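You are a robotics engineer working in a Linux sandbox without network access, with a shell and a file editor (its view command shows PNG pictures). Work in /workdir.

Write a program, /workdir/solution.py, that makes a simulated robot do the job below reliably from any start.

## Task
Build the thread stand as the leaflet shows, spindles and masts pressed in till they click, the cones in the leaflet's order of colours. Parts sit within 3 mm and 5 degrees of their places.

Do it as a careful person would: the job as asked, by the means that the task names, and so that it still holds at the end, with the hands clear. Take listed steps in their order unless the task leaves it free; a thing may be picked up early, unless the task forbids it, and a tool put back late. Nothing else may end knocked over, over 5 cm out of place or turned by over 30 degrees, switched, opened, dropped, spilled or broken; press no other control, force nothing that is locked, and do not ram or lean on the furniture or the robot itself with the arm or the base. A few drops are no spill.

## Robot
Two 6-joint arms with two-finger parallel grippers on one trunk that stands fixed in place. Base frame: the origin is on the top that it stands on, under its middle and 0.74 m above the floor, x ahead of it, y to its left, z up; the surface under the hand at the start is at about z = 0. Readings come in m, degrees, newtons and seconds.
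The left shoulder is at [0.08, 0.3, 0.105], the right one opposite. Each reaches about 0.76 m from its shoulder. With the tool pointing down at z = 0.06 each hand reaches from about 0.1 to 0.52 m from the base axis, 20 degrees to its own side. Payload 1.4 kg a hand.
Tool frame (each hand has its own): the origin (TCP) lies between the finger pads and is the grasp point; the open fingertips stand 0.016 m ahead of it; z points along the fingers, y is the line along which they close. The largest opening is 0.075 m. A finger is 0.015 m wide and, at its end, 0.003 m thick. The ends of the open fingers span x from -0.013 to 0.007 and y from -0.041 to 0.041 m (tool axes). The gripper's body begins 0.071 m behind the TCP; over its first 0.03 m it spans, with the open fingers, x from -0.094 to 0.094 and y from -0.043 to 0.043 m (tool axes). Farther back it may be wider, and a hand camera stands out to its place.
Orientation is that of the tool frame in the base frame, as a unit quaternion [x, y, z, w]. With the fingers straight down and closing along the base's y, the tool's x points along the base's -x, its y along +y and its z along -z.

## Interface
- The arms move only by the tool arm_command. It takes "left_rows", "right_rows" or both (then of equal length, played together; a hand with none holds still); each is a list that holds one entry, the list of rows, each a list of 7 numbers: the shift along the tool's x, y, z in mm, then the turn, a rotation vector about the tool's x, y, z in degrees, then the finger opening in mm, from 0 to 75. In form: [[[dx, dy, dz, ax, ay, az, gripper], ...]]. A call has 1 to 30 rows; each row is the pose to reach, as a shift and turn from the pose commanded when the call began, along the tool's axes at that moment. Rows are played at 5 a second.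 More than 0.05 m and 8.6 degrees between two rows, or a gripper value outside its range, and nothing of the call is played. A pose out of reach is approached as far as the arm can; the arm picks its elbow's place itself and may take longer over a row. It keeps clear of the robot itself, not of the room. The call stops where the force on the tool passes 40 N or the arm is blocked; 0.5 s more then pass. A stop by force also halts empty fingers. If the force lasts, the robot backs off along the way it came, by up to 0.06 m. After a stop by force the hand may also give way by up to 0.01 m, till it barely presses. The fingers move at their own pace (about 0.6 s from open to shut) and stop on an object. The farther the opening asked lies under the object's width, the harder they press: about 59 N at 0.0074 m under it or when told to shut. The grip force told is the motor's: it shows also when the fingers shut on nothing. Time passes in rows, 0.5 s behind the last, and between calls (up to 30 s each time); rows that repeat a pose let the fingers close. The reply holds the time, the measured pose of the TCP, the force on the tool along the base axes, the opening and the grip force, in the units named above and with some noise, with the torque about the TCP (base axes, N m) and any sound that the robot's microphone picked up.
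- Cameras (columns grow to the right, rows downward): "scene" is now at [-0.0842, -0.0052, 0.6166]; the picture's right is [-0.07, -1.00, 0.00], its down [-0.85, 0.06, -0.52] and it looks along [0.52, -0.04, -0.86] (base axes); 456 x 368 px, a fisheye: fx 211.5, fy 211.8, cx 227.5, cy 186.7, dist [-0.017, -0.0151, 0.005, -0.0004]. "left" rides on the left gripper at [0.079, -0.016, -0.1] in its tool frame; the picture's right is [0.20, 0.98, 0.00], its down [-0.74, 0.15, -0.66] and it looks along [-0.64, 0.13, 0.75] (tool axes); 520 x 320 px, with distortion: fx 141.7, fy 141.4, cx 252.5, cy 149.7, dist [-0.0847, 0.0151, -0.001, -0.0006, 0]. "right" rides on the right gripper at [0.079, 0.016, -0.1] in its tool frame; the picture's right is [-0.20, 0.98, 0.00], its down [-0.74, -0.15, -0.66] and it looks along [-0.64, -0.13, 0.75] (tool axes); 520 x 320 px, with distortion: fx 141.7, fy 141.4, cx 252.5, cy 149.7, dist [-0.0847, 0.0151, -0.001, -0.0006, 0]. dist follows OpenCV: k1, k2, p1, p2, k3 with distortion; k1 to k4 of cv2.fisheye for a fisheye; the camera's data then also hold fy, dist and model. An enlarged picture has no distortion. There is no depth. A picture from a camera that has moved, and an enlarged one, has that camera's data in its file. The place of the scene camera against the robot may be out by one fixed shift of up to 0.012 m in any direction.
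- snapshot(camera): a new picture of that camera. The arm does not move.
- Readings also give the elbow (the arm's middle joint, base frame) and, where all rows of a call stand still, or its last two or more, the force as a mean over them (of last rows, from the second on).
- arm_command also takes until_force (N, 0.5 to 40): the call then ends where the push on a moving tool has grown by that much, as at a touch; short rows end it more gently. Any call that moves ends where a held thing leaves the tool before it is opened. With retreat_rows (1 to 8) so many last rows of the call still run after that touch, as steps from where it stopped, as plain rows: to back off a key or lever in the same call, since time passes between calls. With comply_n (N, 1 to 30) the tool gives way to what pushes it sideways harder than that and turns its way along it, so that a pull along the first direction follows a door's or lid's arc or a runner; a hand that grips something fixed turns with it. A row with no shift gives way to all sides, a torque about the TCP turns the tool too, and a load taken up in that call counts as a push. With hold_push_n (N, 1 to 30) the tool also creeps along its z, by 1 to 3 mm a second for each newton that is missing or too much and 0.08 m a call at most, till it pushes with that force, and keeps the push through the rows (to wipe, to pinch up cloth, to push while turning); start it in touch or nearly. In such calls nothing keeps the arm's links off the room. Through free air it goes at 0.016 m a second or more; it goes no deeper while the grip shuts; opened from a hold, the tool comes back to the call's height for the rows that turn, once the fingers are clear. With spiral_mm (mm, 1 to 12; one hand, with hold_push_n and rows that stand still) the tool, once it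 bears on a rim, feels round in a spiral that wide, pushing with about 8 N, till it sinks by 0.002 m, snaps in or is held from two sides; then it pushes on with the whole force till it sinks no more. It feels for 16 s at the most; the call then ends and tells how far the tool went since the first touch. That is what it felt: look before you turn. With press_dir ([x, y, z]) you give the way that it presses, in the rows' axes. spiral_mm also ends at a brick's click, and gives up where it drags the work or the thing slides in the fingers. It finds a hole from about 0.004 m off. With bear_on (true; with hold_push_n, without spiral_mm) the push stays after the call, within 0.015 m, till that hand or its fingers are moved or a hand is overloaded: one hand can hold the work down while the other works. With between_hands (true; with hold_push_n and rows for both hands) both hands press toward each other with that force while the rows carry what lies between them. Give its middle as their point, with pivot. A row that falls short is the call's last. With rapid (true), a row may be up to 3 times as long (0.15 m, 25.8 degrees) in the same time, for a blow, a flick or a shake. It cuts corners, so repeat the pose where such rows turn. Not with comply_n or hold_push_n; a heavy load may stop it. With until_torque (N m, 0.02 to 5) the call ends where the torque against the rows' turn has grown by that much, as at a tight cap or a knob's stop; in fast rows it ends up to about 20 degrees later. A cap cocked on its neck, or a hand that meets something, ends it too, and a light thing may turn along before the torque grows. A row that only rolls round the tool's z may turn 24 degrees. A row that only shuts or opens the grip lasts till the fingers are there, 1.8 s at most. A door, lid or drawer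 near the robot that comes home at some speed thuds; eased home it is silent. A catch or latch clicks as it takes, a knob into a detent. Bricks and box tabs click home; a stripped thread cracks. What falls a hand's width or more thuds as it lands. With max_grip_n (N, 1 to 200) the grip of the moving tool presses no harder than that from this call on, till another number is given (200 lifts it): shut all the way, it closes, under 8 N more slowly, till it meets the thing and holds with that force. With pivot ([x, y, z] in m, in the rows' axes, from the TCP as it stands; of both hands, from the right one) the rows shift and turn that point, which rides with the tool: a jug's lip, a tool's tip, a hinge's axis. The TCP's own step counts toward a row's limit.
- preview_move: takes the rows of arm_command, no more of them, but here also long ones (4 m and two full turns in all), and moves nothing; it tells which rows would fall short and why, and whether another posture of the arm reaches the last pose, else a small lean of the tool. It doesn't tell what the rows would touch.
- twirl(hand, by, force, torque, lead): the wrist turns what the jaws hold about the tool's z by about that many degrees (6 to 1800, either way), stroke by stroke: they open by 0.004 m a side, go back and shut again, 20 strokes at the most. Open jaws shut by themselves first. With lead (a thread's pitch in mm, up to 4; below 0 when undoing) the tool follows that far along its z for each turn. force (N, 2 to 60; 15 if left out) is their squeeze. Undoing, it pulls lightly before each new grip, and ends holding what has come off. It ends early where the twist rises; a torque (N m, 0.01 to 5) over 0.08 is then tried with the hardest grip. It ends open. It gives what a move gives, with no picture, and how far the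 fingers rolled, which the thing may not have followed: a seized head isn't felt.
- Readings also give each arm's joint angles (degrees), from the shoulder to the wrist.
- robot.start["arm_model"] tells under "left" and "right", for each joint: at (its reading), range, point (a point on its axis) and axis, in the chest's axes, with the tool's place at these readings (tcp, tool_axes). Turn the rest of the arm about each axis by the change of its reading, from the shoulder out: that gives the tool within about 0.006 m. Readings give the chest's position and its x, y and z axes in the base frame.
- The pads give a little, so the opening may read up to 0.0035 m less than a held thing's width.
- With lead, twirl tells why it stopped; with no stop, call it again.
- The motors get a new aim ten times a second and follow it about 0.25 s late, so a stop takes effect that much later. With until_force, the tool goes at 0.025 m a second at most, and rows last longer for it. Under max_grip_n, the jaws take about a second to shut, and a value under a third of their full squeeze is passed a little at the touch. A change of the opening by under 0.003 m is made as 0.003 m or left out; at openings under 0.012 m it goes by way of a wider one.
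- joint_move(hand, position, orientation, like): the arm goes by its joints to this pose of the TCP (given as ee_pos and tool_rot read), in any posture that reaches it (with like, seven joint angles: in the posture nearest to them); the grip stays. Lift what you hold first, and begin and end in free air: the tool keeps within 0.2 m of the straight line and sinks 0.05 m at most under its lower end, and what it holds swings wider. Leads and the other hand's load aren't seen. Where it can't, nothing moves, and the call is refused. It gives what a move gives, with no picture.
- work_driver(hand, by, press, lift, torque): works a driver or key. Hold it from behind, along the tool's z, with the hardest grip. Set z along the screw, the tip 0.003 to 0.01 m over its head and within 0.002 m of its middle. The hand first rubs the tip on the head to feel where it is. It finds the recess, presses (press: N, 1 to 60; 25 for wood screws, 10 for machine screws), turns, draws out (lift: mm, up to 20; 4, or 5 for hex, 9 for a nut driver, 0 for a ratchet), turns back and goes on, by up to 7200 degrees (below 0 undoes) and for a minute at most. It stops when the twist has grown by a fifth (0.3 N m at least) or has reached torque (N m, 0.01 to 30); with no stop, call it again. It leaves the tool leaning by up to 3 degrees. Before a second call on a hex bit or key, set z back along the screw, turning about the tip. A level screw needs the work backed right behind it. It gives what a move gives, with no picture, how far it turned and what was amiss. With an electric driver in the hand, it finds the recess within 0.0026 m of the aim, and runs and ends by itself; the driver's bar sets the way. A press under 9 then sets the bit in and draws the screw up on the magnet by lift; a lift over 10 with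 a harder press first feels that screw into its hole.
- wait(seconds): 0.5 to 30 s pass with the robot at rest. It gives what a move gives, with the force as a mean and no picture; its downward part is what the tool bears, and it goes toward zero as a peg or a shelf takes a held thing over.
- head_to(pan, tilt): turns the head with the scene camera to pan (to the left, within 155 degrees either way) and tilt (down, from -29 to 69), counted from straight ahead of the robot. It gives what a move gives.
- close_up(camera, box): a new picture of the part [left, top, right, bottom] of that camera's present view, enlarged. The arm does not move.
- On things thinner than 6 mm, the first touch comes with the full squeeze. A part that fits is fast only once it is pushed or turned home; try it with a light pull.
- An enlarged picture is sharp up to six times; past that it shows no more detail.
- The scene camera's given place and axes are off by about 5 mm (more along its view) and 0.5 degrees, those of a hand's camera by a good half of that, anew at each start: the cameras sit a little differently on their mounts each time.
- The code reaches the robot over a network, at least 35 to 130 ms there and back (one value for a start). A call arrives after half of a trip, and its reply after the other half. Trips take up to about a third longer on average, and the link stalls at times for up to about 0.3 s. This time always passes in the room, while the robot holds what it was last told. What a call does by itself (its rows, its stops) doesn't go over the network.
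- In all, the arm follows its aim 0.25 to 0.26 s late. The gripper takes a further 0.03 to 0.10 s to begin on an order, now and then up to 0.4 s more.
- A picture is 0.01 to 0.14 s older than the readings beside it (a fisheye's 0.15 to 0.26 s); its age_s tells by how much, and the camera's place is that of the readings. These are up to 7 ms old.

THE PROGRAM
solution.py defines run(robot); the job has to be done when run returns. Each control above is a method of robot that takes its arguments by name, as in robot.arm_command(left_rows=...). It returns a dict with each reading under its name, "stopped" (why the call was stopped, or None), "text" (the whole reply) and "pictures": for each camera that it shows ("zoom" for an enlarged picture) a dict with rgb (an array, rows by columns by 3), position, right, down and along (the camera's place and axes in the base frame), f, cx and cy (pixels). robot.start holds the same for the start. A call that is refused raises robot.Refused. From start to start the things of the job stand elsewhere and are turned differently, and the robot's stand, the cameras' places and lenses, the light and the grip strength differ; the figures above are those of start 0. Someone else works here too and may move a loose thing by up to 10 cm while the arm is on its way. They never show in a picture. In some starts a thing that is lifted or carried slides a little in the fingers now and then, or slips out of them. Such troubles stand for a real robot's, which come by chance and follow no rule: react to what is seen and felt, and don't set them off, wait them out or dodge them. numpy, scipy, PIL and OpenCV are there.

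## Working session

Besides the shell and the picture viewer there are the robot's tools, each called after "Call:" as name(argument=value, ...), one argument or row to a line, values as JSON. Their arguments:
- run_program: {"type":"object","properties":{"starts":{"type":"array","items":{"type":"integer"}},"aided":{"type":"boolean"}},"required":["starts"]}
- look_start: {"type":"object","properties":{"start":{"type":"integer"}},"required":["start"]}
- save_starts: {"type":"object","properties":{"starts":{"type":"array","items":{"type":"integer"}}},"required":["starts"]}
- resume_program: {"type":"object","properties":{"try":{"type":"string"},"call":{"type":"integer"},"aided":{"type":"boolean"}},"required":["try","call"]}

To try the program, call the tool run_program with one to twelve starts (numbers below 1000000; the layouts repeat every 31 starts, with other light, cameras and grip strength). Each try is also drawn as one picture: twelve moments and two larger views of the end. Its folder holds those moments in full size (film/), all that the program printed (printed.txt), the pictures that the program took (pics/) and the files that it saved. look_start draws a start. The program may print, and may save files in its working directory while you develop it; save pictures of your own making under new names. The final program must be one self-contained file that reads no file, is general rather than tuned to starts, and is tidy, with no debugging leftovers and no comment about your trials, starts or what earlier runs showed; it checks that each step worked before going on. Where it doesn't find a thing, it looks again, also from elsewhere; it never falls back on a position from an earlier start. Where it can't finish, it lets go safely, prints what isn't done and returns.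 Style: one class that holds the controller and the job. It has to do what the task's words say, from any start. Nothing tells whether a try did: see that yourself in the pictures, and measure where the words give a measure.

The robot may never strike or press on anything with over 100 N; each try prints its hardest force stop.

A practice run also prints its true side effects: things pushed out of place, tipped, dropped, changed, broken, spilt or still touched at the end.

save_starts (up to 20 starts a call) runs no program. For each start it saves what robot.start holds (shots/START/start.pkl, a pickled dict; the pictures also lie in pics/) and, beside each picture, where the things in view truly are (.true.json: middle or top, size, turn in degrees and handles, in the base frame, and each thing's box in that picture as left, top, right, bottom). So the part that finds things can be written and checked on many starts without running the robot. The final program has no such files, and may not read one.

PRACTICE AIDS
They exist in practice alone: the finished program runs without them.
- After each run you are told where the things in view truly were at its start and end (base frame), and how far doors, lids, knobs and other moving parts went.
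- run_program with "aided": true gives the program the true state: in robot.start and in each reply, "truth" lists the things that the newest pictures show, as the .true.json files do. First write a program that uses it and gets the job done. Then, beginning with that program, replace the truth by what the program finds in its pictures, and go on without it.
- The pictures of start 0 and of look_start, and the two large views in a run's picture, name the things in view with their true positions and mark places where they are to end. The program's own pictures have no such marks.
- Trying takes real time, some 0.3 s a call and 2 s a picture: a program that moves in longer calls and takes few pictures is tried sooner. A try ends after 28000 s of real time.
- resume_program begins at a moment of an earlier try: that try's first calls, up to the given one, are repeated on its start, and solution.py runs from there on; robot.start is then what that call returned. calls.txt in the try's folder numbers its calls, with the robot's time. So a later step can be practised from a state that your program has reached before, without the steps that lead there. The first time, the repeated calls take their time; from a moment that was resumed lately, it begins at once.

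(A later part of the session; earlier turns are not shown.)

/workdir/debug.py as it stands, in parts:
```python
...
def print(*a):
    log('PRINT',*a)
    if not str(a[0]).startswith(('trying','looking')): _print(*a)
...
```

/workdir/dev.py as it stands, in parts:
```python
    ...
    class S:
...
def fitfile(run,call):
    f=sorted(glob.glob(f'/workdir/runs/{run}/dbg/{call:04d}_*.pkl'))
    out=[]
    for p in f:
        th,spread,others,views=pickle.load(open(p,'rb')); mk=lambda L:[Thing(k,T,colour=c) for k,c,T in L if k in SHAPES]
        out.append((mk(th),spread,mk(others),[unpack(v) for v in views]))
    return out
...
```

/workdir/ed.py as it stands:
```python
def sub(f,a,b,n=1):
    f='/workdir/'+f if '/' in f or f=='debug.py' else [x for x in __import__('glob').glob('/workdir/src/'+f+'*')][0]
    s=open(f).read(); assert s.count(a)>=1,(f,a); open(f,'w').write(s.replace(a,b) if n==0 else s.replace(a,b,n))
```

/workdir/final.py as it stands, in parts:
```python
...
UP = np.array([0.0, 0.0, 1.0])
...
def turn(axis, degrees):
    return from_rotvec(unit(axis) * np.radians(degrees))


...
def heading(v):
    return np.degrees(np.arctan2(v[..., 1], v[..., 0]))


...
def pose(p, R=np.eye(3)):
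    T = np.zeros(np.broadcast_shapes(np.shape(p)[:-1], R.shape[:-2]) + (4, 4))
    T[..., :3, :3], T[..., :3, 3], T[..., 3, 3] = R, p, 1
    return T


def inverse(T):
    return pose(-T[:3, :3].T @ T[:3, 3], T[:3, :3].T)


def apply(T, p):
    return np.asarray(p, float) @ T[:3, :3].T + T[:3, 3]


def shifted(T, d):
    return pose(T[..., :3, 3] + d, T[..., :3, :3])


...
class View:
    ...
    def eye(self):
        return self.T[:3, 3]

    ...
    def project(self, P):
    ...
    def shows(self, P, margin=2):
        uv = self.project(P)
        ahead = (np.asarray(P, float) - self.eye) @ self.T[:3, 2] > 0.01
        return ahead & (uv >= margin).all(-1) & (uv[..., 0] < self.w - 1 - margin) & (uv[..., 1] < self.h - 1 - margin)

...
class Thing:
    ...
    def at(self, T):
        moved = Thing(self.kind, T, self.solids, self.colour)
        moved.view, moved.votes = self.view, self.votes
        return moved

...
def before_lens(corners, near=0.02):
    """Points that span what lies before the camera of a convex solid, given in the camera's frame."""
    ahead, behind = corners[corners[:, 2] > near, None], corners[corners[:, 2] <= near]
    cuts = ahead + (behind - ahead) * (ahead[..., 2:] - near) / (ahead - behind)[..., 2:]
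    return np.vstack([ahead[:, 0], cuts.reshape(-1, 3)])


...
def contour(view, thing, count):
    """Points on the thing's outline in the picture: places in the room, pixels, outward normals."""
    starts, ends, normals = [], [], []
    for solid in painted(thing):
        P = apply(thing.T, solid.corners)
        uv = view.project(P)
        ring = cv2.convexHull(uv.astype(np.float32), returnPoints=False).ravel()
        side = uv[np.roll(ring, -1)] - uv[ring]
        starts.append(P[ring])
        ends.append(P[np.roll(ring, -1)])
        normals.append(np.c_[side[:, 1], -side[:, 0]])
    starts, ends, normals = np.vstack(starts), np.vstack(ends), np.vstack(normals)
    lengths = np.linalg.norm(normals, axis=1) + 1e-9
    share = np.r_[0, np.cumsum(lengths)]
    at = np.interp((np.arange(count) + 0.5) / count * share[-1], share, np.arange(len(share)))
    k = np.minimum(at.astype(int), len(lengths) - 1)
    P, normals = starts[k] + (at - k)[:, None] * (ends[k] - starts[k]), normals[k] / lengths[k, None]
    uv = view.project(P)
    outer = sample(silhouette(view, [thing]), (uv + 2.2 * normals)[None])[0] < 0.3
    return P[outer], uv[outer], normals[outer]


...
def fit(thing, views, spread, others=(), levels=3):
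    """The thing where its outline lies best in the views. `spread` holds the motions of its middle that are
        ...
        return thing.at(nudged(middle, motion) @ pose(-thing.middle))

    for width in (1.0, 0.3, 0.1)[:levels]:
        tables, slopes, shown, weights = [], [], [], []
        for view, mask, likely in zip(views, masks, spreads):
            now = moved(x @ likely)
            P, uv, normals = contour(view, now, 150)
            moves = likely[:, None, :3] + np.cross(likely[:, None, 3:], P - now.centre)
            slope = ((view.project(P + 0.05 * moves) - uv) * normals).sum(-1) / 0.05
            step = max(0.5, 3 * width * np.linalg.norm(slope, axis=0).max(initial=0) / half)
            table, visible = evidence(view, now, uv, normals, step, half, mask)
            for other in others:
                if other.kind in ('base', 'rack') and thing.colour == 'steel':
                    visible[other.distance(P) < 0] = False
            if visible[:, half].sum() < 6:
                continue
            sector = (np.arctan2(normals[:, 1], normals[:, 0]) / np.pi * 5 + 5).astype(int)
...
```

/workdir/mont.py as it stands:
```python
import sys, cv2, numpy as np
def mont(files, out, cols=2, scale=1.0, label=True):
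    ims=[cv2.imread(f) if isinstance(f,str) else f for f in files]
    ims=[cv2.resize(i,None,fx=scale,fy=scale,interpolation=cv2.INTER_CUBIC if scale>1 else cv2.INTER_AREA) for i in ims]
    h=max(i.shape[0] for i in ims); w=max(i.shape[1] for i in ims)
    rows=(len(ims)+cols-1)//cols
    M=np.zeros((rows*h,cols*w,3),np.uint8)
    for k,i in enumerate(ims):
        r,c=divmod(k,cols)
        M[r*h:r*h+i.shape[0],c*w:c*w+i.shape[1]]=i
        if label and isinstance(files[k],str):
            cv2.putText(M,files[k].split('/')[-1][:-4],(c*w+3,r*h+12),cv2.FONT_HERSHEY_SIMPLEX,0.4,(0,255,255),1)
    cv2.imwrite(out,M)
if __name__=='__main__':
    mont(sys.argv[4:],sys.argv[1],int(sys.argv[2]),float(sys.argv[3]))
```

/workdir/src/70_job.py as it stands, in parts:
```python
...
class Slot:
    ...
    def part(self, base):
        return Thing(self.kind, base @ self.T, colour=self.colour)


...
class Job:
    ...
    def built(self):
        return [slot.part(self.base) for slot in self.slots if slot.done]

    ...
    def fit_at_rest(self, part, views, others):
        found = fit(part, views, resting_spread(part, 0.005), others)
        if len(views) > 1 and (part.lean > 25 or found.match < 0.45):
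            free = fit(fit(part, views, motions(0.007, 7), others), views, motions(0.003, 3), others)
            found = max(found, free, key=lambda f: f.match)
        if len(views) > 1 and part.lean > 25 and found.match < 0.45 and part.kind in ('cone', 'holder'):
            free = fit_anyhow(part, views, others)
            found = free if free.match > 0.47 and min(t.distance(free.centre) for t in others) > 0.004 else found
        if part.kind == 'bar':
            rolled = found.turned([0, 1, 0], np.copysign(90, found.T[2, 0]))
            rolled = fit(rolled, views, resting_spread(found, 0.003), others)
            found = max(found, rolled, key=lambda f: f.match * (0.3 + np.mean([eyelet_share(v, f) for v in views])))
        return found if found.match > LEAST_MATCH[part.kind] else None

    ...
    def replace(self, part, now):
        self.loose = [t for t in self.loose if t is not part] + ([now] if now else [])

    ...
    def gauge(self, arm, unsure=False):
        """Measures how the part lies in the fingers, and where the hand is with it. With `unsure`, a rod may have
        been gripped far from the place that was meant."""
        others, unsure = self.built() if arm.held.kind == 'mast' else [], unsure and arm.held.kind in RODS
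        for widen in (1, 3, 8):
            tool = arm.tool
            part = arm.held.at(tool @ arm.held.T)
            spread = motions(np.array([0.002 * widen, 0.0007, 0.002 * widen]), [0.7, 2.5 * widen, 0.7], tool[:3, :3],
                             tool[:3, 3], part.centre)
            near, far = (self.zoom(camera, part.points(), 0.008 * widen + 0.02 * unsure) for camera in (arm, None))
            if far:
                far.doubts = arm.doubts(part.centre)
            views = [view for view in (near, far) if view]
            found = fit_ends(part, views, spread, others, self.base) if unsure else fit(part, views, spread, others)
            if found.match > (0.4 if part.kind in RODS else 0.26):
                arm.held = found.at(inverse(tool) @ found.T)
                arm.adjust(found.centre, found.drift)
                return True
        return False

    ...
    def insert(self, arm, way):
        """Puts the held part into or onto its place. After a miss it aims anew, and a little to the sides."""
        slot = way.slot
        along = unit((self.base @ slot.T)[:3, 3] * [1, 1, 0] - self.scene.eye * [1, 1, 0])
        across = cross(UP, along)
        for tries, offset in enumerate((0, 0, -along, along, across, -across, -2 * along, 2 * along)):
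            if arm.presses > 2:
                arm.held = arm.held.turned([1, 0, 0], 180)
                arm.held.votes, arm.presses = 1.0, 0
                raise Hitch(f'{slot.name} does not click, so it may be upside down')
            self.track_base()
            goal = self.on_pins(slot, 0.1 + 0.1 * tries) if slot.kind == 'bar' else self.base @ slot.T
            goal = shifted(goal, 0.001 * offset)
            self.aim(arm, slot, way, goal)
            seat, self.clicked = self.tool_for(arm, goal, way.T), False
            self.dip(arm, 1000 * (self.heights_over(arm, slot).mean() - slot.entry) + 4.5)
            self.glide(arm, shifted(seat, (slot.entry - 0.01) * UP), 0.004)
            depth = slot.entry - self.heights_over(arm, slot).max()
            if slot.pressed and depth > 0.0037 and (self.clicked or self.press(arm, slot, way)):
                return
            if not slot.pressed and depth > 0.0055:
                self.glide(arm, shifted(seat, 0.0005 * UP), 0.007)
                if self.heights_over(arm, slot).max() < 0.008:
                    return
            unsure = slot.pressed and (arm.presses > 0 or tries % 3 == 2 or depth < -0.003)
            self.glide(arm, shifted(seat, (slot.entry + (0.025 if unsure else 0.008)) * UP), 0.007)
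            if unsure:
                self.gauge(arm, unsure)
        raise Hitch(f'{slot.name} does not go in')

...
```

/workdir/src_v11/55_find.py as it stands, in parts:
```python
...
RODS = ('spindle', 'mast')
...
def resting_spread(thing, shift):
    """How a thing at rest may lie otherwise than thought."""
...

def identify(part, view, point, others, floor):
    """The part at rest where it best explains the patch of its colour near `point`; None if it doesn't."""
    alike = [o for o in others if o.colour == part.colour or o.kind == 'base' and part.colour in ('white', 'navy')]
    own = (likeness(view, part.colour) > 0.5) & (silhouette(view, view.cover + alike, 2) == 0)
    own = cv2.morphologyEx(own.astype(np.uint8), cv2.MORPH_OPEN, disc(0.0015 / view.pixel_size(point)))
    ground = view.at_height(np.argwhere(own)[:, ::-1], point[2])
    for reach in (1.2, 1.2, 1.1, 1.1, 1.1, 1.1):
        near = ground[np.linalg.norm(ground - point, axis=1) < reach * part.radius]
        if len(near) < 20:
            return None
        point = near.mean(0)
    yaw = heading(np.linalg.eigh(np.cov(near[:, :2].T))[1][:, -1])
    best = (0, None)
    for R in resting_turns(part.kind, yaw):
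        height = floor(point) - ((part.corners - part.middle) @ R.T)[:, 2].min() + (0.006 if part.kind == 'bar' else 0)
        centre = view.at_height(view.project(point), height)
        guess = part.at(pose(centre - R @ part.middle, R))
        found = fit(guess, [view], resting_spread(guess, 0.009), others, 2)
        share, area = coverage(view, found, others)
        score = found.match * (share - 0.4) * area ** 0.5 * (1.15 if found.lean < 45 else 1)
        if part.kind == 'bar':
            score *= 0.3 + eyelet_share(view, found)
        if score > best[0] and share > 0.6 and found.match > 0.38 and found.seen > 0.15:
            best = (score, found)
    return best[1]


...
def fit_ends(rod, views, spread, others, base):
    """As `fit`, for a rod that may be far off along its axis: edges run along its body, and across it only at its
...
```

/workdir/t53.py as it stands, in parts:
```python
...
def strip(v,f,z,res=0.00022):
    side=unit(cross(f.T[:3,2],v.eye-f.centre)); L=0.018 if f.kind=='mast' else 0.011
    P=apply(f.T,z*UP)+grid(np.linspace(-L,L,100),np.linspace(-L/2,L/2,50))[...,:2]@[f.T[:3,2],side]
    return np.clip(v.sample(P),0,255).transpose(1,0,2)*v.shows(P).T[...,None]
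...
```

```bash
cd /workdir && grep -hE "found rack" runs/026_start*/log.txt | cut -c1-120; python3 - <<'E'
from ed import sub
sub('55','''def upright_streaks(''','''def fit_along(thing, views, spread, others):
    """As `fit`, for the bar or the rack, which may be far off along their length: only their ends tell."""
    found = fit(thing, views, spread, others)
    along = found.T[:3, np.argmax(thing.corners.max(0))]
    loose = np.vstack([0.4 * spread, np.r_[0.005 * along, 0, 0, 0]])
    pool = [fit(found.at(shifted(found.T, 0.014 * k * along)), views, loose, others, 1) for k in range(-6, 7)]
    slid = fit(max(pool, key=lambda t: t.match), views, spread, others)
    return slid if slid.match > found.match + 0.03 else found


def upright_streaks(''')
E
cat > t70.py <<'E'
from dev import *
import time
np.set_printoptions(precision=1,suppress=True)
run,kind=sys.argv[1],sys.argv[2]; rng=np.random.default_rng(0)
for d in sorted(glob.glob(f'runs/{run}_start*')):
    calls=sorted({int(os.path.basename(f)[:4]) for f in glob.glob(d+f'/dbg/*_{kind}.pkl')})
    pick=sorted(set(calls[:2]+calls[2::max(1,len(calls)//3)]))[:5]
    for c in pick:
        (t0,f0),spread,others,views=[F for F in fitfile(os.path.basename(d),c) if F[0][0].kind==kind][0]
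        k=np.argmax(f0.corners.max(0)); out=[]; t=time.process_time()
        m0=fit(t0,views,spread,others).match
        for s in (0,rng.uniform(-0.07,0.07)):
            g=fit_along(t0.at(t0.T@pose(s*np.eye(3)[k])),views,spread,others)
            out.append('from %3.0f: %5.1f m %.2f'%(s*1000,(g.centre-f0.centre)@f0.T[:3,k]*1000,g.match))
        print(d[-3:],c,'nv',len(views),'m0 %.2f'%m0,*out,'%.1fs'%((time.process_time()-t)/2),sep=' | ',flush=True)
E
(OMP_NUM_THREADS=1 python3 t70.py 026 bar > a.txt &) ; OMP_NUM_THREADS=1 python3 t70.py 026 rack > b.txt; sleep 60; cat a.txt b.txt
```

```text
  30 found rack wood [ 357.7 -366. 21. ] lean 0 match 0.68 seen 1.00 
  30 found rack wood [ 376.2 -360.4 21. ] lean 0 match 0.67 seen 1.00 
  26 found rack wood [ 364.5 -350.9 21. ] lean 0 match 0.66 seen 1.00 
  30 found rack wood [ 354.3 -355.5 21. ] lean 0 match 0.67 seen 1.00 
  30 found rack wood [ 348.7 -344.9 21. ] lean 0 match 0.67 seen 1.00 
  30 found rack wood [ 375.9 -342.9 21. ] lean 0 match 0.57 seen 0.96 
  30 found rack wood [ 359.9 -349.3 21. ] lean 0 match 0.67 seen 1.00 
  26 found rack wood [ 364. -136.9 21. ] lean 0 match 0.64 seen 1.00 
  30 found rack wood [ 361.3 -349.2 21. ] lean 0 match 0.67 seen 1.00 
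  33 found rack wood [ 313.7 -362.1 21. ] lean 0 match 0.49 seen 0.78 
  26 found rack wood [ 359.3 -359.3 21. ] lean 0 match 0.66 seen 1.00 
  30 found rack wood [ 361.2 -395.4 21. ] lean 0 match 0.68 seen 1.00 
190 | 753 | nv | 2 | m0 0.63 | from   0:  -1.2 m 0.63 | from  19:  -1.3 m 0.61 | 28.6s
190 | 780 | nv | 2 | m0 0.66 | from   0:  -0.3 m 0.66 | from -32: -22.2 m 0.64 | 1.9s
190 | 797 | nv | 2 | m0 0.73 | from   0:  -0.1 m 0.73 | from -64:  -0.0 m 0.74 | 3.0s
190 | 816 | nv | 2 | m0 0.75 | from   0:  -0.1 m 0.75 | from -68:  -0.1 m 0.76 | 7.9s
190 | 832 | nv | 1 | m0 0.72 | from   0:  -0.0 m 0.72 | from  44:   0.0 m 0.72 | 0.4s
196 | 889 | nv | 2 | m0 0.71 | from   0:  -0.1 m 0.71 | from  58:  -0.0 m 0.71 | 0.9s
196 | 908 | nv | 2 | m0 0.66 | from   0:   1.8 m 0.66 | from  15:   2.0 m 0.66 | 0.9s
196 | 918 | nv | 2 | m0 0.69 | from   0:   0.1 m 0.69 | from  32:   0.2 m 0.69 | 1.0s
196 | 935 | nv | 2 | m0 0.69 | from   0:  -0.0 m 0.69 | from   6:   0.1 m 0.68 | 3.6s
217 | 772 | nv | 2 | m0 0.58 | from   0:  38.9 m 0.71 | from  61:  40.4 m 0.68 | 0.7s
217 | 776 | nv | 2 | m0 0.59 | from   0:  39.0 m 0.72 | from  44:  38.9 m 0.71 | 0.7s
217 | 787 | nv | 2 | m0 0.57 | from   0:  38.9 m 0.79 | from -70:  15.0 m 0.65 | 0.7s
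217 | 993 | nv | 2 | m0 0.60 | from   0:  36.9 m 0.78 | from  50:  36.9 m 0.78 | 2.0s
190 | 79 | nv | 1 | m0 0.65 | from   0:  -0.1 m 0.65 | from  19:   0.0 m 0.66 | 0.4s
190 | 118 | nv | 1 | m0 0.61 | from   0:   0.1 m 0.61 | from -32:   0.3 m 0.62 | 0.4s
190 | 159 | nv | 1 | m0 0.60 | from   0:  -0.9 m 0.60 | from -64:  -5.5 m 0.54 | 0.4s
190 | 241 | nv | 1 | m0 0.68 | from   0:  -0.7 m 0.68 | from -68:  -1.4 m 0.67 | 0.4s
190 | 711 | nv | 1 | m0 0.66 | from   0:  -0.8 m 0.66 | from  44:  -1.0 m 0.67 | 0.4s
196 | 74 | nv | 1 | m0 0.63 | from   0:   0.1 m 0.63 | from  58:   0.0 m 0.62 | 0.4s
196 | 123 | nv | 1 | m0 0.62 | from   0:   0.0 m 0.62 | from  15:   4.0 m 0.62 | 0.4s
196 | 183 | nv | 1 | m0 0.60 | from   0:   0.1 m 0.60 | from  32:   1.1 m 0.60 | 0.4s
196 | 291 | nv | 1 | m0 0.63 | from   0:  -0.3 m 0.63 | from   6:   1.4 m 0.63 | 0.4s
196 | 856 | nv | 1 | m0 0.66 | from   0:   0.6 m 0.66 | from  61:  -3.5 m 0.64 | 0.4s
217 | 70 | nv | 1 | m0 0.66 | from   0:   0.5 m 0.66 | from  44:   0.3 m 0.66 | 0.4s
217 | 113 | nv | 1 | m0 0.65 | from   0:   0.1 m 0.65 | from -70:   1.3 m 0.66 | 0.4s
217 | 152 | nv | 1 | m0 0.61 | from   0:  -0.1 m 0.61 | from  50:  -7.9 m 0.50 | 0.4s
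217 | 236 | nv | 1 | m0 0.65 | from   0:  -0.3 m 0.65 | from -65:  -0.8 m 0.65 | 0.4s
217 | 733 | nv | 1 | m0 0.66 | from   0:   0.6 m 0.66 | from  32:   0.3 m 0.66 | 0.4s
218 | 79 | nv | 1 | m0 0.66 | from   0:   0.0 m 0.66 | from -45:  -0.4 m 0.66 | 0.4s
218 | 129 | nv | 1 | m0 0.61 | from   0:  -0.0 m 0.61 | from  51:  -9.5 m 0.52 | 0.4s
218 | 166 | nv | 1 | m0 0.60 | from   0:  -0.1 m 0.60 | from   6:   1.6 m 0.59 | 0.4s
218 | 241 | nv | 1 | m0 0.59 | from   0:  -0.4 m 0.59 | from -28: -19.4 m 0.52 | 0.4s
218 | 767 | nv | 1 | m0 0.63 | from   0:   0.3 m 0.63 | from -11:  -7.9 m 0.62 | 0.4s
219 | 74 | nv | 1 | m0 0.66 | from   0:   0.3 m 0.66 | from -66:   0.3 m 0.66 | 0.4s
219 | 118 | nv | 1 | m0 0.62 | from   0:  -0.6 m 0.62 | from -53:   0.1 m 0.62 | 0.4s
219 | 159 | nv | 1 | m0 0.61 | from   0:  -0.0 m 0.61 | from  24:   0.4 m 0.61 | 0.4s
219 | 233 | nv | 1 | m0 0.62 | from   0:   0.2 m 0.62 | from  21:  18.3 m 0.49 | 0.4s
219 | 658 | nv | 1 | m0 0.63 | from   0:   0.8 m 0.63 | from  16:  12.3 m 0.59 | 0.4s
220 | 74 | nv | 1 | m0 0.59 | from   0:  -0.2 m 0.59 | from -16:  -4.6 m 0.54 | 0.4s
220 | 117 | nv | 1 | m0 0.58 | from   0:  -0.0 m 0.58 | from  70:   1.1 m 0.58 | 0.4s
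220 | 159 | nv | 1 | m0 0.58 | from   0:   0.2 m 0.58 | from  67:   0.3 m 0.58 | 0.4s
220 | 254 | nv | 1 | m0 0.60 | from   0:  -0.3 m 0.60 | from  26:   0.1 m 0.60 | 0.4s
220 | 746 | nv | 1 | m0 0.59 | from   0:   0.0 m 0.59 | from  21:  -0.4 m 0.59 | 0.4s
221 | 79 | nv | 1 | m0 0.64 | from   0:   0.2 m 0.64 | from  26:   0.1 m 0.64 | 0.4s
221 | 116 | nv | 1 | m0 0.62 | from   0:   0.1 m 0.62 | from -16:  -3.1 m 0.59 | 0.4s
221 | 157 | nv | 1 | m0 0.59 | from   0:  -0.1 m 0.59 | from -51:  -0.2 m 0.59 | 0.4s
221 | 239 | nv | 1 | m0 0.65 | from   0:  -0.2 m 0.65 | from  31:  -1.0 m 0.65 | 0.4s
221 | 727 | nv | 1 | m0 0.67 | from   0:  -0.5 m 0.67 | from   4:   1.7 m 0.66 | 0.4s
228 | 72 | nv | 1 | m0 0.67 | from   0:  -0.2 m 0.67 | from -27:  -0.4 m 0.66 | 0.4s
228 | 120 | nv | 1 | m0 0.68 | from   0:   0.3 m 0.68 | from  -2:  -0.8 m 0.67 | 0.4s
228 | 159 | nv | 1 | m0 0.72 | from   0:   0.4 m 0.72 | from  55:  -2.9 m 0.69 | 0.4s
228 | 261 | nv | 1 | m0 0.66 | from   0:  -0.4 m 0.66 | from  61:  -3.6 m 0.63 | 0.4s
228 | 701 | nv | 1 | m0 0.67 | from   0:  -0.6 m 0.67 | from -20:  -7.4 m 0.57 | 0.4s
231 | 74 | nv | 1 | m0 0.67 | from   0:  -0.4 m 0.67 | from  10:   2.4 m 0.69 | 0.4s
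231 | 113 | nv | 1 | m0 0.66 | from   0:   0.2 m 0.66 | from -25: -19.3 m 0.50 | 0.4s
231 | 152 | nv | 1 | m0 0.64 | from   0:  -0.6 m 0.64 | from  13:   3.1 m 0.64 | 0.4s
231 | 236 | nv | 1 | m0 0.64 | from   0:   0.2 m 0.64 | from -23: -14.7 m 0.54 | 0.4s
231 | 779 | nv | 1 | m0 0.68 | from   0:   0.3 m 0.68 | from -15: -10.0 m 0.63 | 0.4s
233 | 155 | nv | 1 | m0 0.44 | from   0:  41.2 m 0.69 | from  55:  40.6 m 0.68 | 0.4s
233 | 206 | nv | 1 | m0 0.45 | from   0:  42.2 m 0.67 | from -38:  40.4 m 0.65 | 0.4s
233 | 249 | nv | 1 | m0 0.47 | from   0:  42.6 m 0.63 | from  17:  24.2 m 0.52 | 0.4s
233 | 1031 | nv | 1 | m0 0.45 | from   0:  42.3 m 0.70 | from -58:  42.5 m 0.70 | 0.4s
233 | 1304 | nv | 1 | m0 0.69 | from   0:   0.0 m 0.69 | from  47:  -0.0 m 0.69 | 0.4s
235 | 70 | nv | 1 | m0 0.62 | from   0:  -0.3 m 0.62 | from  40:  -1.2 m 0.61 | 0.4s
235 | 119 | nv | 1 | m0 0.60 | from   0:  -0.3 m 0.60 | from -36:  -0.8 m 0.60 | 0.4s
235 | 157 | nv | 1 | m0 0.59 | from   0:   0.2 m 0.59 | from  53:  -7.4 m 0.52 | 0.4s
235 | 292 | nv | 1 | m0 0.59 | from   0:   0.0 m 0.59 | from -62:  -0.2 m 0.59 | 0.4s
235 | 819 | nv | 1 | m0 0.65 | from   0:  -0.1 m 0.65 | from -23: -12.4 m 0.58 | 0.4s
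236 | 74 | nv | 1 | m0 0.69 | from   0:  -0.1 m 0.69 | from -49:   0.2 m 0.68 | 0.4s
236 | 136 | nv | 1 | m0 0.63 | from   0:   0.4 m 0.63 | from  -7:  -1.4 m 0.61 | 0.4s
236 | 190 | nv | 1 | m0 0.62 | from   0:   0.4 m 0.62 | from  41:  -0.7 m 0.62 | 0.4s
236 | 270 | nv | 1 | m0 0.70 | from   0:   0.0 m 0.70 | from -38:  -0.1 m 0.69 | 0.4s
236 | 789 | nv | 1 | m0 0.69 | from   0:  -0.4 m 0.69 | from -63:  -1.0 m 0.69 | 0.4s
```

```bash
cd /workdir && pkill -f t70.py; tail -n +14 a.txt | head; cat > t71.py <<'E'
from dev import *
import time
_ev=evidence; S=[]
def evidence(view,thing,uv,normals,step,half,mask):
    inside=((uv>0)&(uv<[view.w,view.h])).all(1); S.append((round(step,1),int(inside.sum()),len(uv)))
    return _ev(view,thing,uv,normals,min(step,30),half,mask)
for d in sorted(glob.glob('runs/026_start*')):
    calls=sorted({int(os.path.basename(f)[:4]) for f in glob.glob(d+'/dbg/*_bar.pkl')})
    for c in calls[:3]:
        (t0,f0),spread,others,views=[F for F in fitfile(os.path.basename(d),c) if F[0][0].kind=='bar'][0]
        S.clear(); fit(t0,views,spread,others); print(d[-3:],c,S)
E
OMP_NUM_THREADS=1 python3 t71.py
```

```text
217 | 1230 | nv | 2 | m0 0.76 | from   0:   0.0 m 0.76 | from -65:  -0.0 m 0.76 | 6.8s
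190 753 []
190 780 []
190 797 []
196 889 []
196 908 []
196 918 []
217 772 []
217 776 []
217 787 []
218 799 []
218 803 []
218 813 []
219 693 []
219 702 []
219 708 []
220 783 []
220 794 []
220 800 []
221 764 []
221 781 []
221 787 []
228 751 []
228 762 []
228 768 []
231 817 []
231 821 []
231 831 []
233 1469 []
233 1473 []
233 1482 []
235 859 []
235 870 []
235 876 []
236 820 []
236 829 []
236 843 []
```

```bash
cd /workdir && sed -i 's/^for d in sorted/import dev; dev.evidence=evidence\nfor d in sorted/' t71.py && OMP_NUM_THREADS=1 python3 t71.py | cut -c1-150
```

```text
190 753 [(np.float64(4.2), 150, 150), (np.float64(1.1), 150, 150), (np.float64(1.3), 150, 150), (0.5, 150, 150), (0.5, 150, 150), (0.5, 150, 150)]
190 780 [(np.float64(4.3), 150, 150), (np.float64(1.1), 150, 150), (np.float64(1.3), 150, 150), (0.5, 150, 150), (0.5, 150, 150), (0.5, 150, 150)]
190 797 [(np.float64(4.5), 108, 121), (np.float64(0.8), 150, 150), (np.float64(0.8), 97, 109), (0.5, 150, 150), (0.5, 97, 109), (0.5, 150, 150)]
196 889 [(np.float64(3.9), 150, 150), (np.float64(1.1), 150, 150), (np.float64(1.2), 150, 150), (0.5, 150, 150), (0.5, 150, 150), (0.5, 150, 150)]
196 908 [(np.float64(3.9), 150, 150), (np.float64(1.1), 150, 150), (np.float64(1.2), 150, 150), (0.5, 150, 150), (0.5, 150, 150), (0.5, 150, 150)]
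196 918 [(np.float64(2.8), 150, 150), (np.float64(0.8), 150, 150), (np.float64(0.8), 150, 150), (0.5, 150, 150), (0.5, 150, 150), (0.5, 150, 150)]
217 772 [(np.float64(2.2), 146, 147), (np.float64(1.1), 150, 150), (np.float64(0.7), 141, 144), (0.5, 150, 150), (0.5, 141, 144), (0.5, 150, 150)]
217 776 [(np.float64(2.2), 150, 150), (np.float64(1.0), 150, 150), (0.5, 143, 144), (0.5, 150, 150), (0.5, 141, 144), (0.5, 150, 150)]
217 787 [(np.float64(1.1), 133, 139), (np.float64(0.8), 150, 150), (0.5, 133, 140), (0.5, 150, 150), (0.5, 133, 139), (0.5, 150, 150)]
218 799 [(np.float64(4.0), 150, 150), (np.float64(1.1), 150, 150), (np.float64(1.2), 150, 150), (0.5, 150, 150), (0.5, 150, 150), (0.5, 150, 150)]
218 803 [(np.float64(4.0), 150, 150), (np.float64(1.1), 150, 150), (np.float64(1.2), 150, 150), (0.5, 150, 150), (0.5, 150, 150), (0.5, 150, 150)]
218 813 [(np.float64(2.5), 113, 117), (np.float64(0.8), 150, 150), (np.float64(0.7), 115, 116), (0.5, 150, 150), (0.5, 115, 116), (0.5, 150, 150)]
219 693 [(np.float64(7.0), 125, 137), (np.float64(1.2), 150, 150), (np.float64(2.0), 125, 137), (0.5, 150, 150), (np.float64(0.7), 125, 137), (0.5, 15
219 702 [(np.float64(37920.4), 15, 149), (np.float64(0.7), 150, 150), (np.float64(12027.0), 17, 150), (0.5, 150, 150), (np.float64(4009.0), 17, 150), 
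219 708 [(np.float64(32563.6), 13, 150), (np.float64(0.7), 150, 150), (np.float64(1239.8), 6, 149), (0.5, 150, 150), (np.float64(413.3), 6, 149), (0.5
220 783 [(np.float64(2.9), 129, 133), (np.float64(1.1), 150, 150), (np.float64(0.8), 131, 132), (0.5, 150, 150), (0.5, 127, 128), (0.5, 150, 150)]
220 794 [(np.float64(2.4), 150, 150), (np.float64(0.9), 150, 150), (np.float64(0.7), 150, 150), (0.5, 150, 150), (0.5, 150, 150), (0.5, 150, 150)]
220 800 [(np.float64(2.4), 150, 150), (np.float64(1.0), 150, 150), (np.float64(0.7), 150, 150), (0.5, 150, 150), (0.5, 150, 150), (0.5, 150, 150)]
221 764 [(np.float64(4.1), 150, 150), (np.float64(1.1), 150, 150), (np.float64(1.2), 150, 150), (0.5, 150, 150), (0.5, 150, 150), (0.5, 150, 150)]
221 781 [(np.float64(3.5), 116, 131), (np.float64(0.8), 150, 150), (np.float64(0.9), 117, 131), (0.5, 150, 150), (0.5, 117, 131), (0.5, 150, 150)]
221 787 [(np.float64(3.1), 117, 131), (np.float64(0.8), 150, 150), (np.float64(0.9), 117, 130), (0.5, 150, 150), (0.5, 117, 131), (0.5, 150, 150)]
228 751 [(np.float64(3032.4), 89, 140), (np.float64(1.1), 150, 150), (np.float64(909.6), 89, 141), (0.5, 150, 150), (np.float64(514.6), 89, 140), (0.5
228 762 [(np.float64(1638.3), 90, 145), (np.float64(0.7), 150, 150), (np.float64(490.6), 90, 145), (0.5, 150, 150), (np.float64(163.5), 90, 145), (0.5
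228 768 [(np.float64(1617.3), 90, 145), (np.float64(0.7), 150, 150), (np.float64(1365.7), 90, 146), (0.5, 150, 150), (np.float64(455.2), 90, 146), (0.
231 817 [(np.float64(3.6), 150, 150), (np.float64(1.1), 150, 150), (np.float64(1.1), 150, 150), (0.5, 150, 150), (0.5, 150, 150), (0.5, 150, 150)]
231 821 [(np.float64(3.9), 150, 150), (np.float64(1.1), 150, 150), (np.float64(1.2), 150, 150), (0.5, 150, 150), (0.5, 150, 150), (0.5, 150, 150)]
231 831 [(np.float64(2.1), 122, 123), (np.float64(0.8), 150, 150), (np.float64(0.7), 121, 123), (0.5, 150, 150), (0.5, 121, 123), (0.5, 150, 150)]
233 1469 [(np.float64(4.2), 150, 150), (np.float64(1.1), 150, 150), (np.float64(1.2), 150, 150), (0.5, 150, 150), (0.5, 150, 150), (0.5, 150, 150)]
233 1473 [(np.float64(4.2), 150, 150), (np.float64(1.1), 150, 150), (np.float64(1.3), 150, 150), (0.5, 150, 150), (0.5, 150, 150), (0.5, 150, 150)]
233 1482 [(np.float64(3.0), 115, 115), (np.float64(0.8), 150, 150), (np.float64(0.8), 117, 118), (0.5, 150, 150), (0.5, 116, 118), (0.5, 150, 150)]
235 859 [(np.float64(4.2), 150, 150), (np.float64(1.1), 150, 150), (np.float64(1.2), 150, 150), (0.5, 150, 150), (0.5, 150, 150), (0.5, 150, 150)]
235 870 [(np.float64(2.7), 119, 120), (np.float64(0.8), 150, 150), (np.float64(1.1), 132, 132), (0.5, 150, 150), (0.5, 126, 126), (0.5, 150, 150)]
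235 876 [(np.float64(3.5), 127, 127), (np.float64(0.8), 150, 150), (np.float64(1.0), 127, 127), (0.5, 150, 150), (0.5, 127, 127), (0.5, 150, 150)]
236 820 [(np.float64(6.6), 113, 138), (np.float64(1.1), 150, 150), (np.float64(2.0), 113, 138), (0.5, 150, 150), (np.float64(0.7), 113, 138), (0.5, 15
236 829 [(np.float64(26.9), 91, 143), (0.5, 150, 150), (np.float64(8.0), 92, 142), (0.5, 150, 150), (np.float64(2.7), 92, 142), (0.5, 150, 150)]
236 843 [(np.float64(4.2), 150, 150), (np.float64(1.1), 150, 150), (np.float64(1.3), 150, 150), (0.5, 150, 150), (0.5, 150, 150), (0.5, 150, 150)]
```

```bash
cd /workdir && python3 - <<'E'
from ed import sub
sub('50','''        P = apply(thing.T, solid.corners)
        uv = view.project(P)
        ring''','''        corners = apply(inverse(view.T) @ thing.T, solid.corners)
        P = apply(view.T, before_lens(corners) if corners[:, 2].max() > 0.03 else corners)
        uv = view.project(P)
        ring''')
sub('50',"slope = ((view.project(P + 0.05 * moves) - uv) * normals).sum(-1) / 0.05","slope = ((view.project(P + 0.05 * moves) - uv) * normals).sum(-1) / 0.05 * view.shows(P, -40)")
E
cat > t72.py <<'E'
from dev import *
np.set_printoptions(precision=2,suppress=True)
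for d,c,kind,s in (('026_start219',233,'rack',0.021),('026_start231',113,'rack',-0.025),('026_start190',780,'bar',-0.032)):
    (t0,f0),spread,others,views=[F for F in fitfile(d,c) if F[0][0].kind==kind][0]
    k=np.argmax(f0.corners.max(0)); found=fit(t0.at(t0.T@pose(s*np.eye(3)[k])),views,spread,others); along=found.T[:3,k]
    loose = np.vstack([0.4 * spread, np.r_[0.005 * along, 0, 0, 0]])
    for lv in (1,2):
        pool = [fit(found.at(shifted(found.T, 0.014 * j * along)), views, loose, others, lv) for j in range(-6, 7)]
        print(d,kind,lv,'found %.2f'%found.match,[(round((p.centre-f0.centre)@along*1000),round(float(p.match),2)) for p in pool])
E
OMP_NUM_THREADS=1 python3 t72.py; OMP_NUM_THREADS=1 python3 t71.py | sed 's/np.float64//g' | grep -E "^(219|228|236)" | cut -c1-150
```

```text
026_start219 rack 1 found 0.37 [(-62, 0.49), (-49, 0.48), (-33, 0.49), (-20, 0.48), (0, 0.64), (0, 0.63), (22, 0.4), (35, 0.38), (51, 0.33), (68, 0.36), (75, 0.35), (93, 0.34), (107, 0.34)]
026_start219 rack 2 found 0.37 [(-62, 0.44), (-49, 0.44), (-32, 0.44), (-20, 0.44), (0, 0.62), (0, 0.62), (22, 0.37), (35, 0.35), (51, 0.3), (68, 0.34), (79, 0.32), (93, 0.32), (108, 0.32)]
026_start231 rack 1 found 0.50 [(-101, 0.43), (-87, 0.46), (-70, 0.45), (-57, 0.46), (-46, 0.44), (-27, 0.45), (-17, 0.55), (0, 0.51), (1, 0.47), (28, 0.32), (42, 0.35), (54, 0.34), (68, 0.33)]
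026_start231 rack 2 found 0.50 [(-101, 0.4), (-87, 0.41), (-70, 0.41), (-59, 0.41), (-46, 0.4), (-31, 0.4), (-18, 0.5), (0, 0.47), (1, 0.46), (28, 0.3), (42, 0.32), (54, 0.32), (68, 0.31)]
026_start190 bar 1 found 0.62 [(-104, 0.63), (-93, 0.63), (-79, 0.63), (-59, 0.63), (-53, 0.62), (-34, 0.65), (-22, 0.69), (-1, 0.69), (0, 0.73), (18, 0.6), (27, 0.58), (41, 0.54), (71, 0.53)]
026_start190 bar 2 found 0.62 [(-104, 0.59), (-93, 0.59), (-80, 0.59), (-59, 0.6), (-55, 0.6), (-30, 0.61), (-22, 0.63), (0, 0.67), (0, 0.67), (17, 0.55), (30, 0.52), (41, 0.5), (71, 0.49)]
219 693 [((2.7), 125, 137), ((1.2), 150, 150), ((0.8), 125, 138), (0.5, 150, 150), (0.5, 125, 138), (0.5, 150, 150)]
219 702 [((2.4), 107, 131), ((0.7), 150, 150), ((1.0), 107, 131), (0.5, 150, 150), (0.5, 107, 130), (0.5, 150, 150)]
219 708 [((2.6), 106, 128), ((0.7), 150, 150), ((0.8), 106, 130), (0.5, 150, 150), (0.5, 107, 130), (0.5, 150, 150)]
228 751 [((1.9), 101, 140), ((1.1), 150, 150), ((0.6), 101, 139), (0.5, 150, 150), (0.5, 101, 140), (0.5, 150, 150)]
228 762 [((2.3), 106, 133), ((0.7), 150, 150), ((0.8), 107, 135), (0.5, 150, 150), (0.5, 107, 135), (0.5, 150, 150)]
228 768 [((2.3), 107, 133), ((0.7), 150, 150), ((0.7), 108, 137), (0.5, 150, 150), (0.5, 108, 137), (0.5, 150, 150)]
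236 820 [((1.1), 113, 138), ((1.1), 150, 150), (0.5, 113, 138), (0.5, 150, 150), (0.5, 113, 138), (0.5, 150, 150)]
236 829 [((0.5), 97, 141), (0.5, 150, 150), (0.5, 95, 142), (0.5, 150, 150), (0.5, 95, 142), (0.5, 150, 150)]
236 843 [((4.2), 150, 150), ((1.1), 150, 150), ((1.3), 150, 150), (0.5, 150, 150), (0.5, 150, 150), (0.5, 150, 150)]
```

```bash
cd /workdir && python3 - <<'E'
from ed import sub
import re
s=open('src/55_find.py').read()
i=s.index('def fit_along('); j=s.index('def upright_streaks(')
s=s[:i]+s[j:]
new='''def fit_along(thing, views, spread, others, levels=3):
    """As `fit`; but the bar and the rack may be far off along their length, which only their ends tell."""
    found = fit(thing, views, spread, others, levels)
    if thing.kind not in ('bar', 'rack'):
        return found
    along = found.T[:3, np.argmax(thing.corners.max(0))]
    loose = np.vstack([0.4 * spread, np.r_[0.005 * along, 0, 0, 0]])
    pool = [fit(found.at(shifted(found.T, 0.012 * k * along)), views, loose, others, 2) for k in range(-7, 8)]
    slid = fit(max(pool, key=lambda t: t.match), views, spread, others, levels)
    return slid if slid.match > found.match + 0.025 else found


def identify('''
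s=s.replace('def identify(',new)
s=s.replace("found = fit(guess, [view], resting_spread(guess, 0.009), others, 2)","found = fit_along(guess, [view], resting_spread(guess, 0.009), others, 2)")
open('src/55_find.py','w').write(s)
sub('70',"found = fit(part, views, resting_spread(part, 0.005), others)","found = fit_along(part, views, resting_spread(part, 0.005), others)")
sub('70','''With `unsure`, a rod may have
        been gripped far from the place that was meant."""
        others, unsure = self.built() if arm.held.kind == 'mast' else [], unsure and arm.held.kind in RODS
''','''With `unsure`, a rod or the
        bar may be held far from the place that was meant."""
        kind = arm.held.kind
        others, unsure = self.built() if kind == 'mast' else [], unsure and kind in (*RODS, 'bar')
''')
sub('70','''            found = fit_ends(part, views, spread, others, self.base) if unsure else fit(part, views, spread, others)
            if found.match > (0.4 if part.kind in RODS else 0.26):''','''            if unsure and kind in RODS:
                found = fit_ends(part, views, spread, others, self.base)
            else:
                found = (fit_along if unsure else fit)(part, views, spread, others)
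            if found.match > (0.4 if kind in RODS else 0.26):''')
sub('70',"unsure = slot.pressed and (arm.presses > 0 or tries % 3 == 2 or depth < -0.003)","unsure = arm.presses > 0 or tries % 3 == 2 or depth < -0.003 or slot.kind == 'bar'")
sub('70',"(slot.entry + (0.025 if unsure else 0.008)) * UP","(slot.entry + (0.025 if unsure and slot.pressed else 0.008)) * UP")
s=open('t70.py').read()
s=s.replace("        k=np.argmax","        if kind=='rack': t0=f0=f0.at(pose([*f0.T[:2,3],0.006],turn(UP,heading(f0.T[:3,0])))); spread=resting_spread(t0,0.005); f0=fit(t0,views,spread,others)\n        k=np.argmax")
open('t70.py','w').write(s)
E
(OMP_NUM_THREADS=1 python3 t70.py 026 bar > a.txt &) ; OMP_NUM_THREADS=1 python3 t70.py 026 rack > b.txt; sleep 75; cat a.txt | sed 's/ | nv | /:/; s/from//g; s/  */ /g'; awk -F'[:|]' '{if ($7^2>9 || $9^2>9 || 1) print}' b.txt | python3 -c "
import sys,re
n=0
for l in sys.stdin:
    v=[float(x) for x in re.findall(r':\s*(-?[\d.]+) m',l)]; n+=1
    if max(map(abs,v))>2.5: print(l.strip())
print(n,'rack cases')"
```

```text
190 | 753:2 | m0 0.63 | 0: -1.2 m 0.63 | 19: -1.1 m 0.61 | 1.2s
190 | 780:2 | m0 0.66 | 0: -0.3 m 0.66 | -32: -21.5 m 0.62 | 1.2s
190 | 797:2 | m0 0.73 | 0: -0.2 m 0.73 | -64: -0.0 m 0.74 | 1.0s
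190 | 816:2 | m0 0.75 | 0: -0.1 m 0.75 | -68: -0.1 m 0.75 | 1.1s
190 | 832:1 | m0 0.72 | 0: -0.0 m 0.72 | 44: 0.0 m 0.72 | 0.6s
196 | 889:2 | m0 0.71 | 0: -0.1 m 0.71 | 58: 0.1 m 0.71 | 1.2s
196 | 908:2 | m0 0.66 | 0: 1.8 m 0.66 | 15: 2.0 m 0.66 | 1.2s
196 | 918:2 | m0 0.69 | 0: 0.1 m 0.69 | 32: 0.2 m 0.68 | 1.2s
196 | 935:2 | m0 0.69 | 0: -0.0 m 0.69 | 6: 0.1 m 0.68 | 1.2s
217 | 772:2 | m0 0.58 | 0: 39.0 m 0.70 | 61: 39.0 m 0.70 | 1.2s
217 | 776:2 | m0 0.59 | 0: 39.3 m 0.72 | 44: 39.1 m 0.72 | 1.2s
217 | 787:2 | m0 0.57 | 0: 38.8 m 0.79 | -70: 15.0 m 0.65 | 1.1s
217 | 993:2 | m0 0.60 | 0: 36.9 m 0.79 | 50: 37.3 m 0.79 | 1.1s
217 | 1230:2 | m0 0.76 | 0: 0.0 m 0.76 | -65: 0.2 m 0.76 | 1.1s
218 | 799:2 | m0 0.59 | 0: -0.3 m 0.59 | 32: -0.3 m 0.60 | 1.1s
218 | 803:2 | m0 0.59 | 0: -0.2 m 0.59 | -45: -0.1 m 0.59 | 1.1s
218 | 813:2 | m0 0.60 | 0: 0.0 m 0.60 | 51: 0.1 m 0.61 | 1.1s
218 | 841:2 | m0 0.69 | 0: 0.3 m 0.69 | 6: 0.1 m 0.69 | 1.1s
218 | 859:1 | m0 0.63 | 0: -0.1 m 0.63 | -28: 0.0 m 0.63 | 0.6s
219 | 693:2 | m0 0.64 | 0: 0.2 m 0.64 | -11: 0.2 m 0.65 | 1.1s
219 | 702:2 | m0 0.66 | 0: -1.4 m 0.66 | -66: -0.6 m 0.67 | 1.1s
219 | 708:2 | m0 0.71 | 0: -1.0 m 0.71 | -53: -0.3 m 0.74 | 1.1s
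219 | 740:1 | m0 0.63 | 0: 0.1 m 0.63 | 24: 0.2 m 0.63 | 0.6s
219 | 762:1 | m0 0.65 | 0: 0.3 m 0.65 | 21: 0.2 m 0.65 | 0.6s
220 | 783:2 | m0 0.73 | 0: -0.1 m 0.73 | 16: 0.7 m 0.73 | 1.2s
220 | 794:2 | m0 0.74 | 0: 0.0 m 0.74 | -16: 0.2 m 0.74 | 1.1s
220 | 800:2 | m0 0.75 | 0: 0.2 m 0.75 | 70: 0.1 m 0.75 | 1.2s
220 | 810:2 | m0 0.74 | 0: 0.0 m 0.74 | 67: -0.2 m 0.74 | 1.1s
220 | 815:1 | m0 0.75 | 0: -0.0 m 0.75 | 26: 0.0 m 0.75 | 0.6s
221 | 764:2 | m0 0.62 | 0: 1.0 m 0.62 | 21: 0.9 m 0.62 | 1.2s
221 | 781:2 | m0 0.73 | 0: -0.3 m 0.73 | 26: -0.0 m 0.73 | 1.2s
221 | 787:2 | m0 0.75 | 0: 0.1 m 0.75 | -16: 0.1 m 0.74 | 1.2s
221 | 818:2 | m0 0.77 | 0: -0.0 m 0.77 | -51: -0.0 m 0.77 | 1.2s
221 | 844:1 | m0 0.71 | 0: -0.0 m 0.71 | 31: 0.1 m 0.72 | 0.6s
228 | 751:2 | m0 0.63 | 0: 0.0 m 0.63 | 4: 0.1 m 0.63 | 1.3s
228 | 762:2 | m0 0.80 | 0: -0.0 m 0.80 | -27: -0.2 m 0.79 | 1.3s
228 | 768:2 | m0 0.74 | 0: 0.1 m 0.74 | -2: -0.2 m 0.73 | 1.3s
228 | 785:1 | m0 0.76 | 0: -0.0 m 0.76 | 55: 0.1 m 0.75 | 0.4s
228 | 798:1 | m0 0.77 | 0: -0.3 m 0.77 | 61: -0.1 m 0.77 | 0.4s
231 | 817:2 | m0 0.64 | 0: 1.6 m 0.64 | -20: 1.7 m 0.64 | 1.3s
231 | 821:2 | m0 0.63 | 0: 0.9 m 0.63 | 10: 0.5 m 0.63 | 1.2s
231 | 831:2 | m0 0.60 | 0: -0.4 m 0.60 | -25: -0.5 m 0.60 | 1.1s
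231 | 849:2 | m0 0.66 | 0: 0.0 m 0.66 | 13: 0.1 m 0.65 | 1.2s
231 | 868:2 | m0 0.61 | 0: -0.1 m 0.61 | -23: 0.0 m 0.61 | 1.1s
233 | 1469:2 | m0 0.66 | 0: -0.1 m 0.66 | -15: -0.3 m 0.66 | 1.2s
233 | 1473:2 | m0 0.67 | 0: -0.1 m 0.67 | 55: -0.0 m 0.68 | 1.1s
233 | 1482:2 | m0 0.64 | 0: -0.1 m 0.64 | -38: 0.1 m 0.65 | 1.1s
233 | 1493:2 | m0 0.70 | 0: 0.8 m 0.70 | 17: 0.7 m 0.70 | 1.1s
235 | 859:2 | m0 0.71 | 0: -0.3 m 0.71 | -58: -0.4 m 0.72 | 1.1s
235 | 870:2 | m0 0.63 | 0: -0.2 m 0.63 | 47: -0.1 m 0.65 | 1.1s
235 | 876:2 | m0 0.73 | 0: -0.0 m 0.73 | 40: 0.2 m 0.73 | 1.1s
235 | 893:1 | m0 0.82 | 0: 0.0 m 0.82 | -36: -0.0 m 0.81 | 0.6s
235 | 906:1 | m0 0.81 | 0: -0.0 m 0.81 | 53: -0.0 m 0.81 | 0.6s
236 | 820:2 | m0 0.77 | 0: 0.0 m 0.77 | -62: 0.2 m 0.78 | 1.1s
236 | 829:2 | m0 0.69 | 0: 0.2 m 0.69 | -23: 0.1 m 0.70 | 1.1s
236 | 843:2 | m0 0.69 | 0: 1.5 m 0.69 | -49: 1.3 m 0.69 | 1.1s
236 | 871:2 | m0 0.72 | 0: 0.3 m 0.72 | -7: 0.5 m 0.73 | 1.1s
236 | 882:1 | m0 0.77 | 0: -0.0 m 0.77 | 41: 0.0 m 0.77 | 0.6s
233 | 155 | nv | 1 | m0 0.45 | from   0:  42.4 m 0.62 | from  55:  42.2 m 0.63 | 0.6s
233 | 206 | nv | 1 | m0 0.45 | from   0:  39.6 m 0.62 | from -38:  39.5 m 0.62 | 0.6s
233 | 249 | nv | 1 | m0 0.47 | from   0:  42.4 m 0.58 | from  17:  42.6 m 0.58 | 0.6s
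233 | 1031 | nv | 1 | m0 0.45 | from   0:  41.8 m 0.70 | from -58:  41.9 m 0.70 | 0.6s
60 rack cases
```

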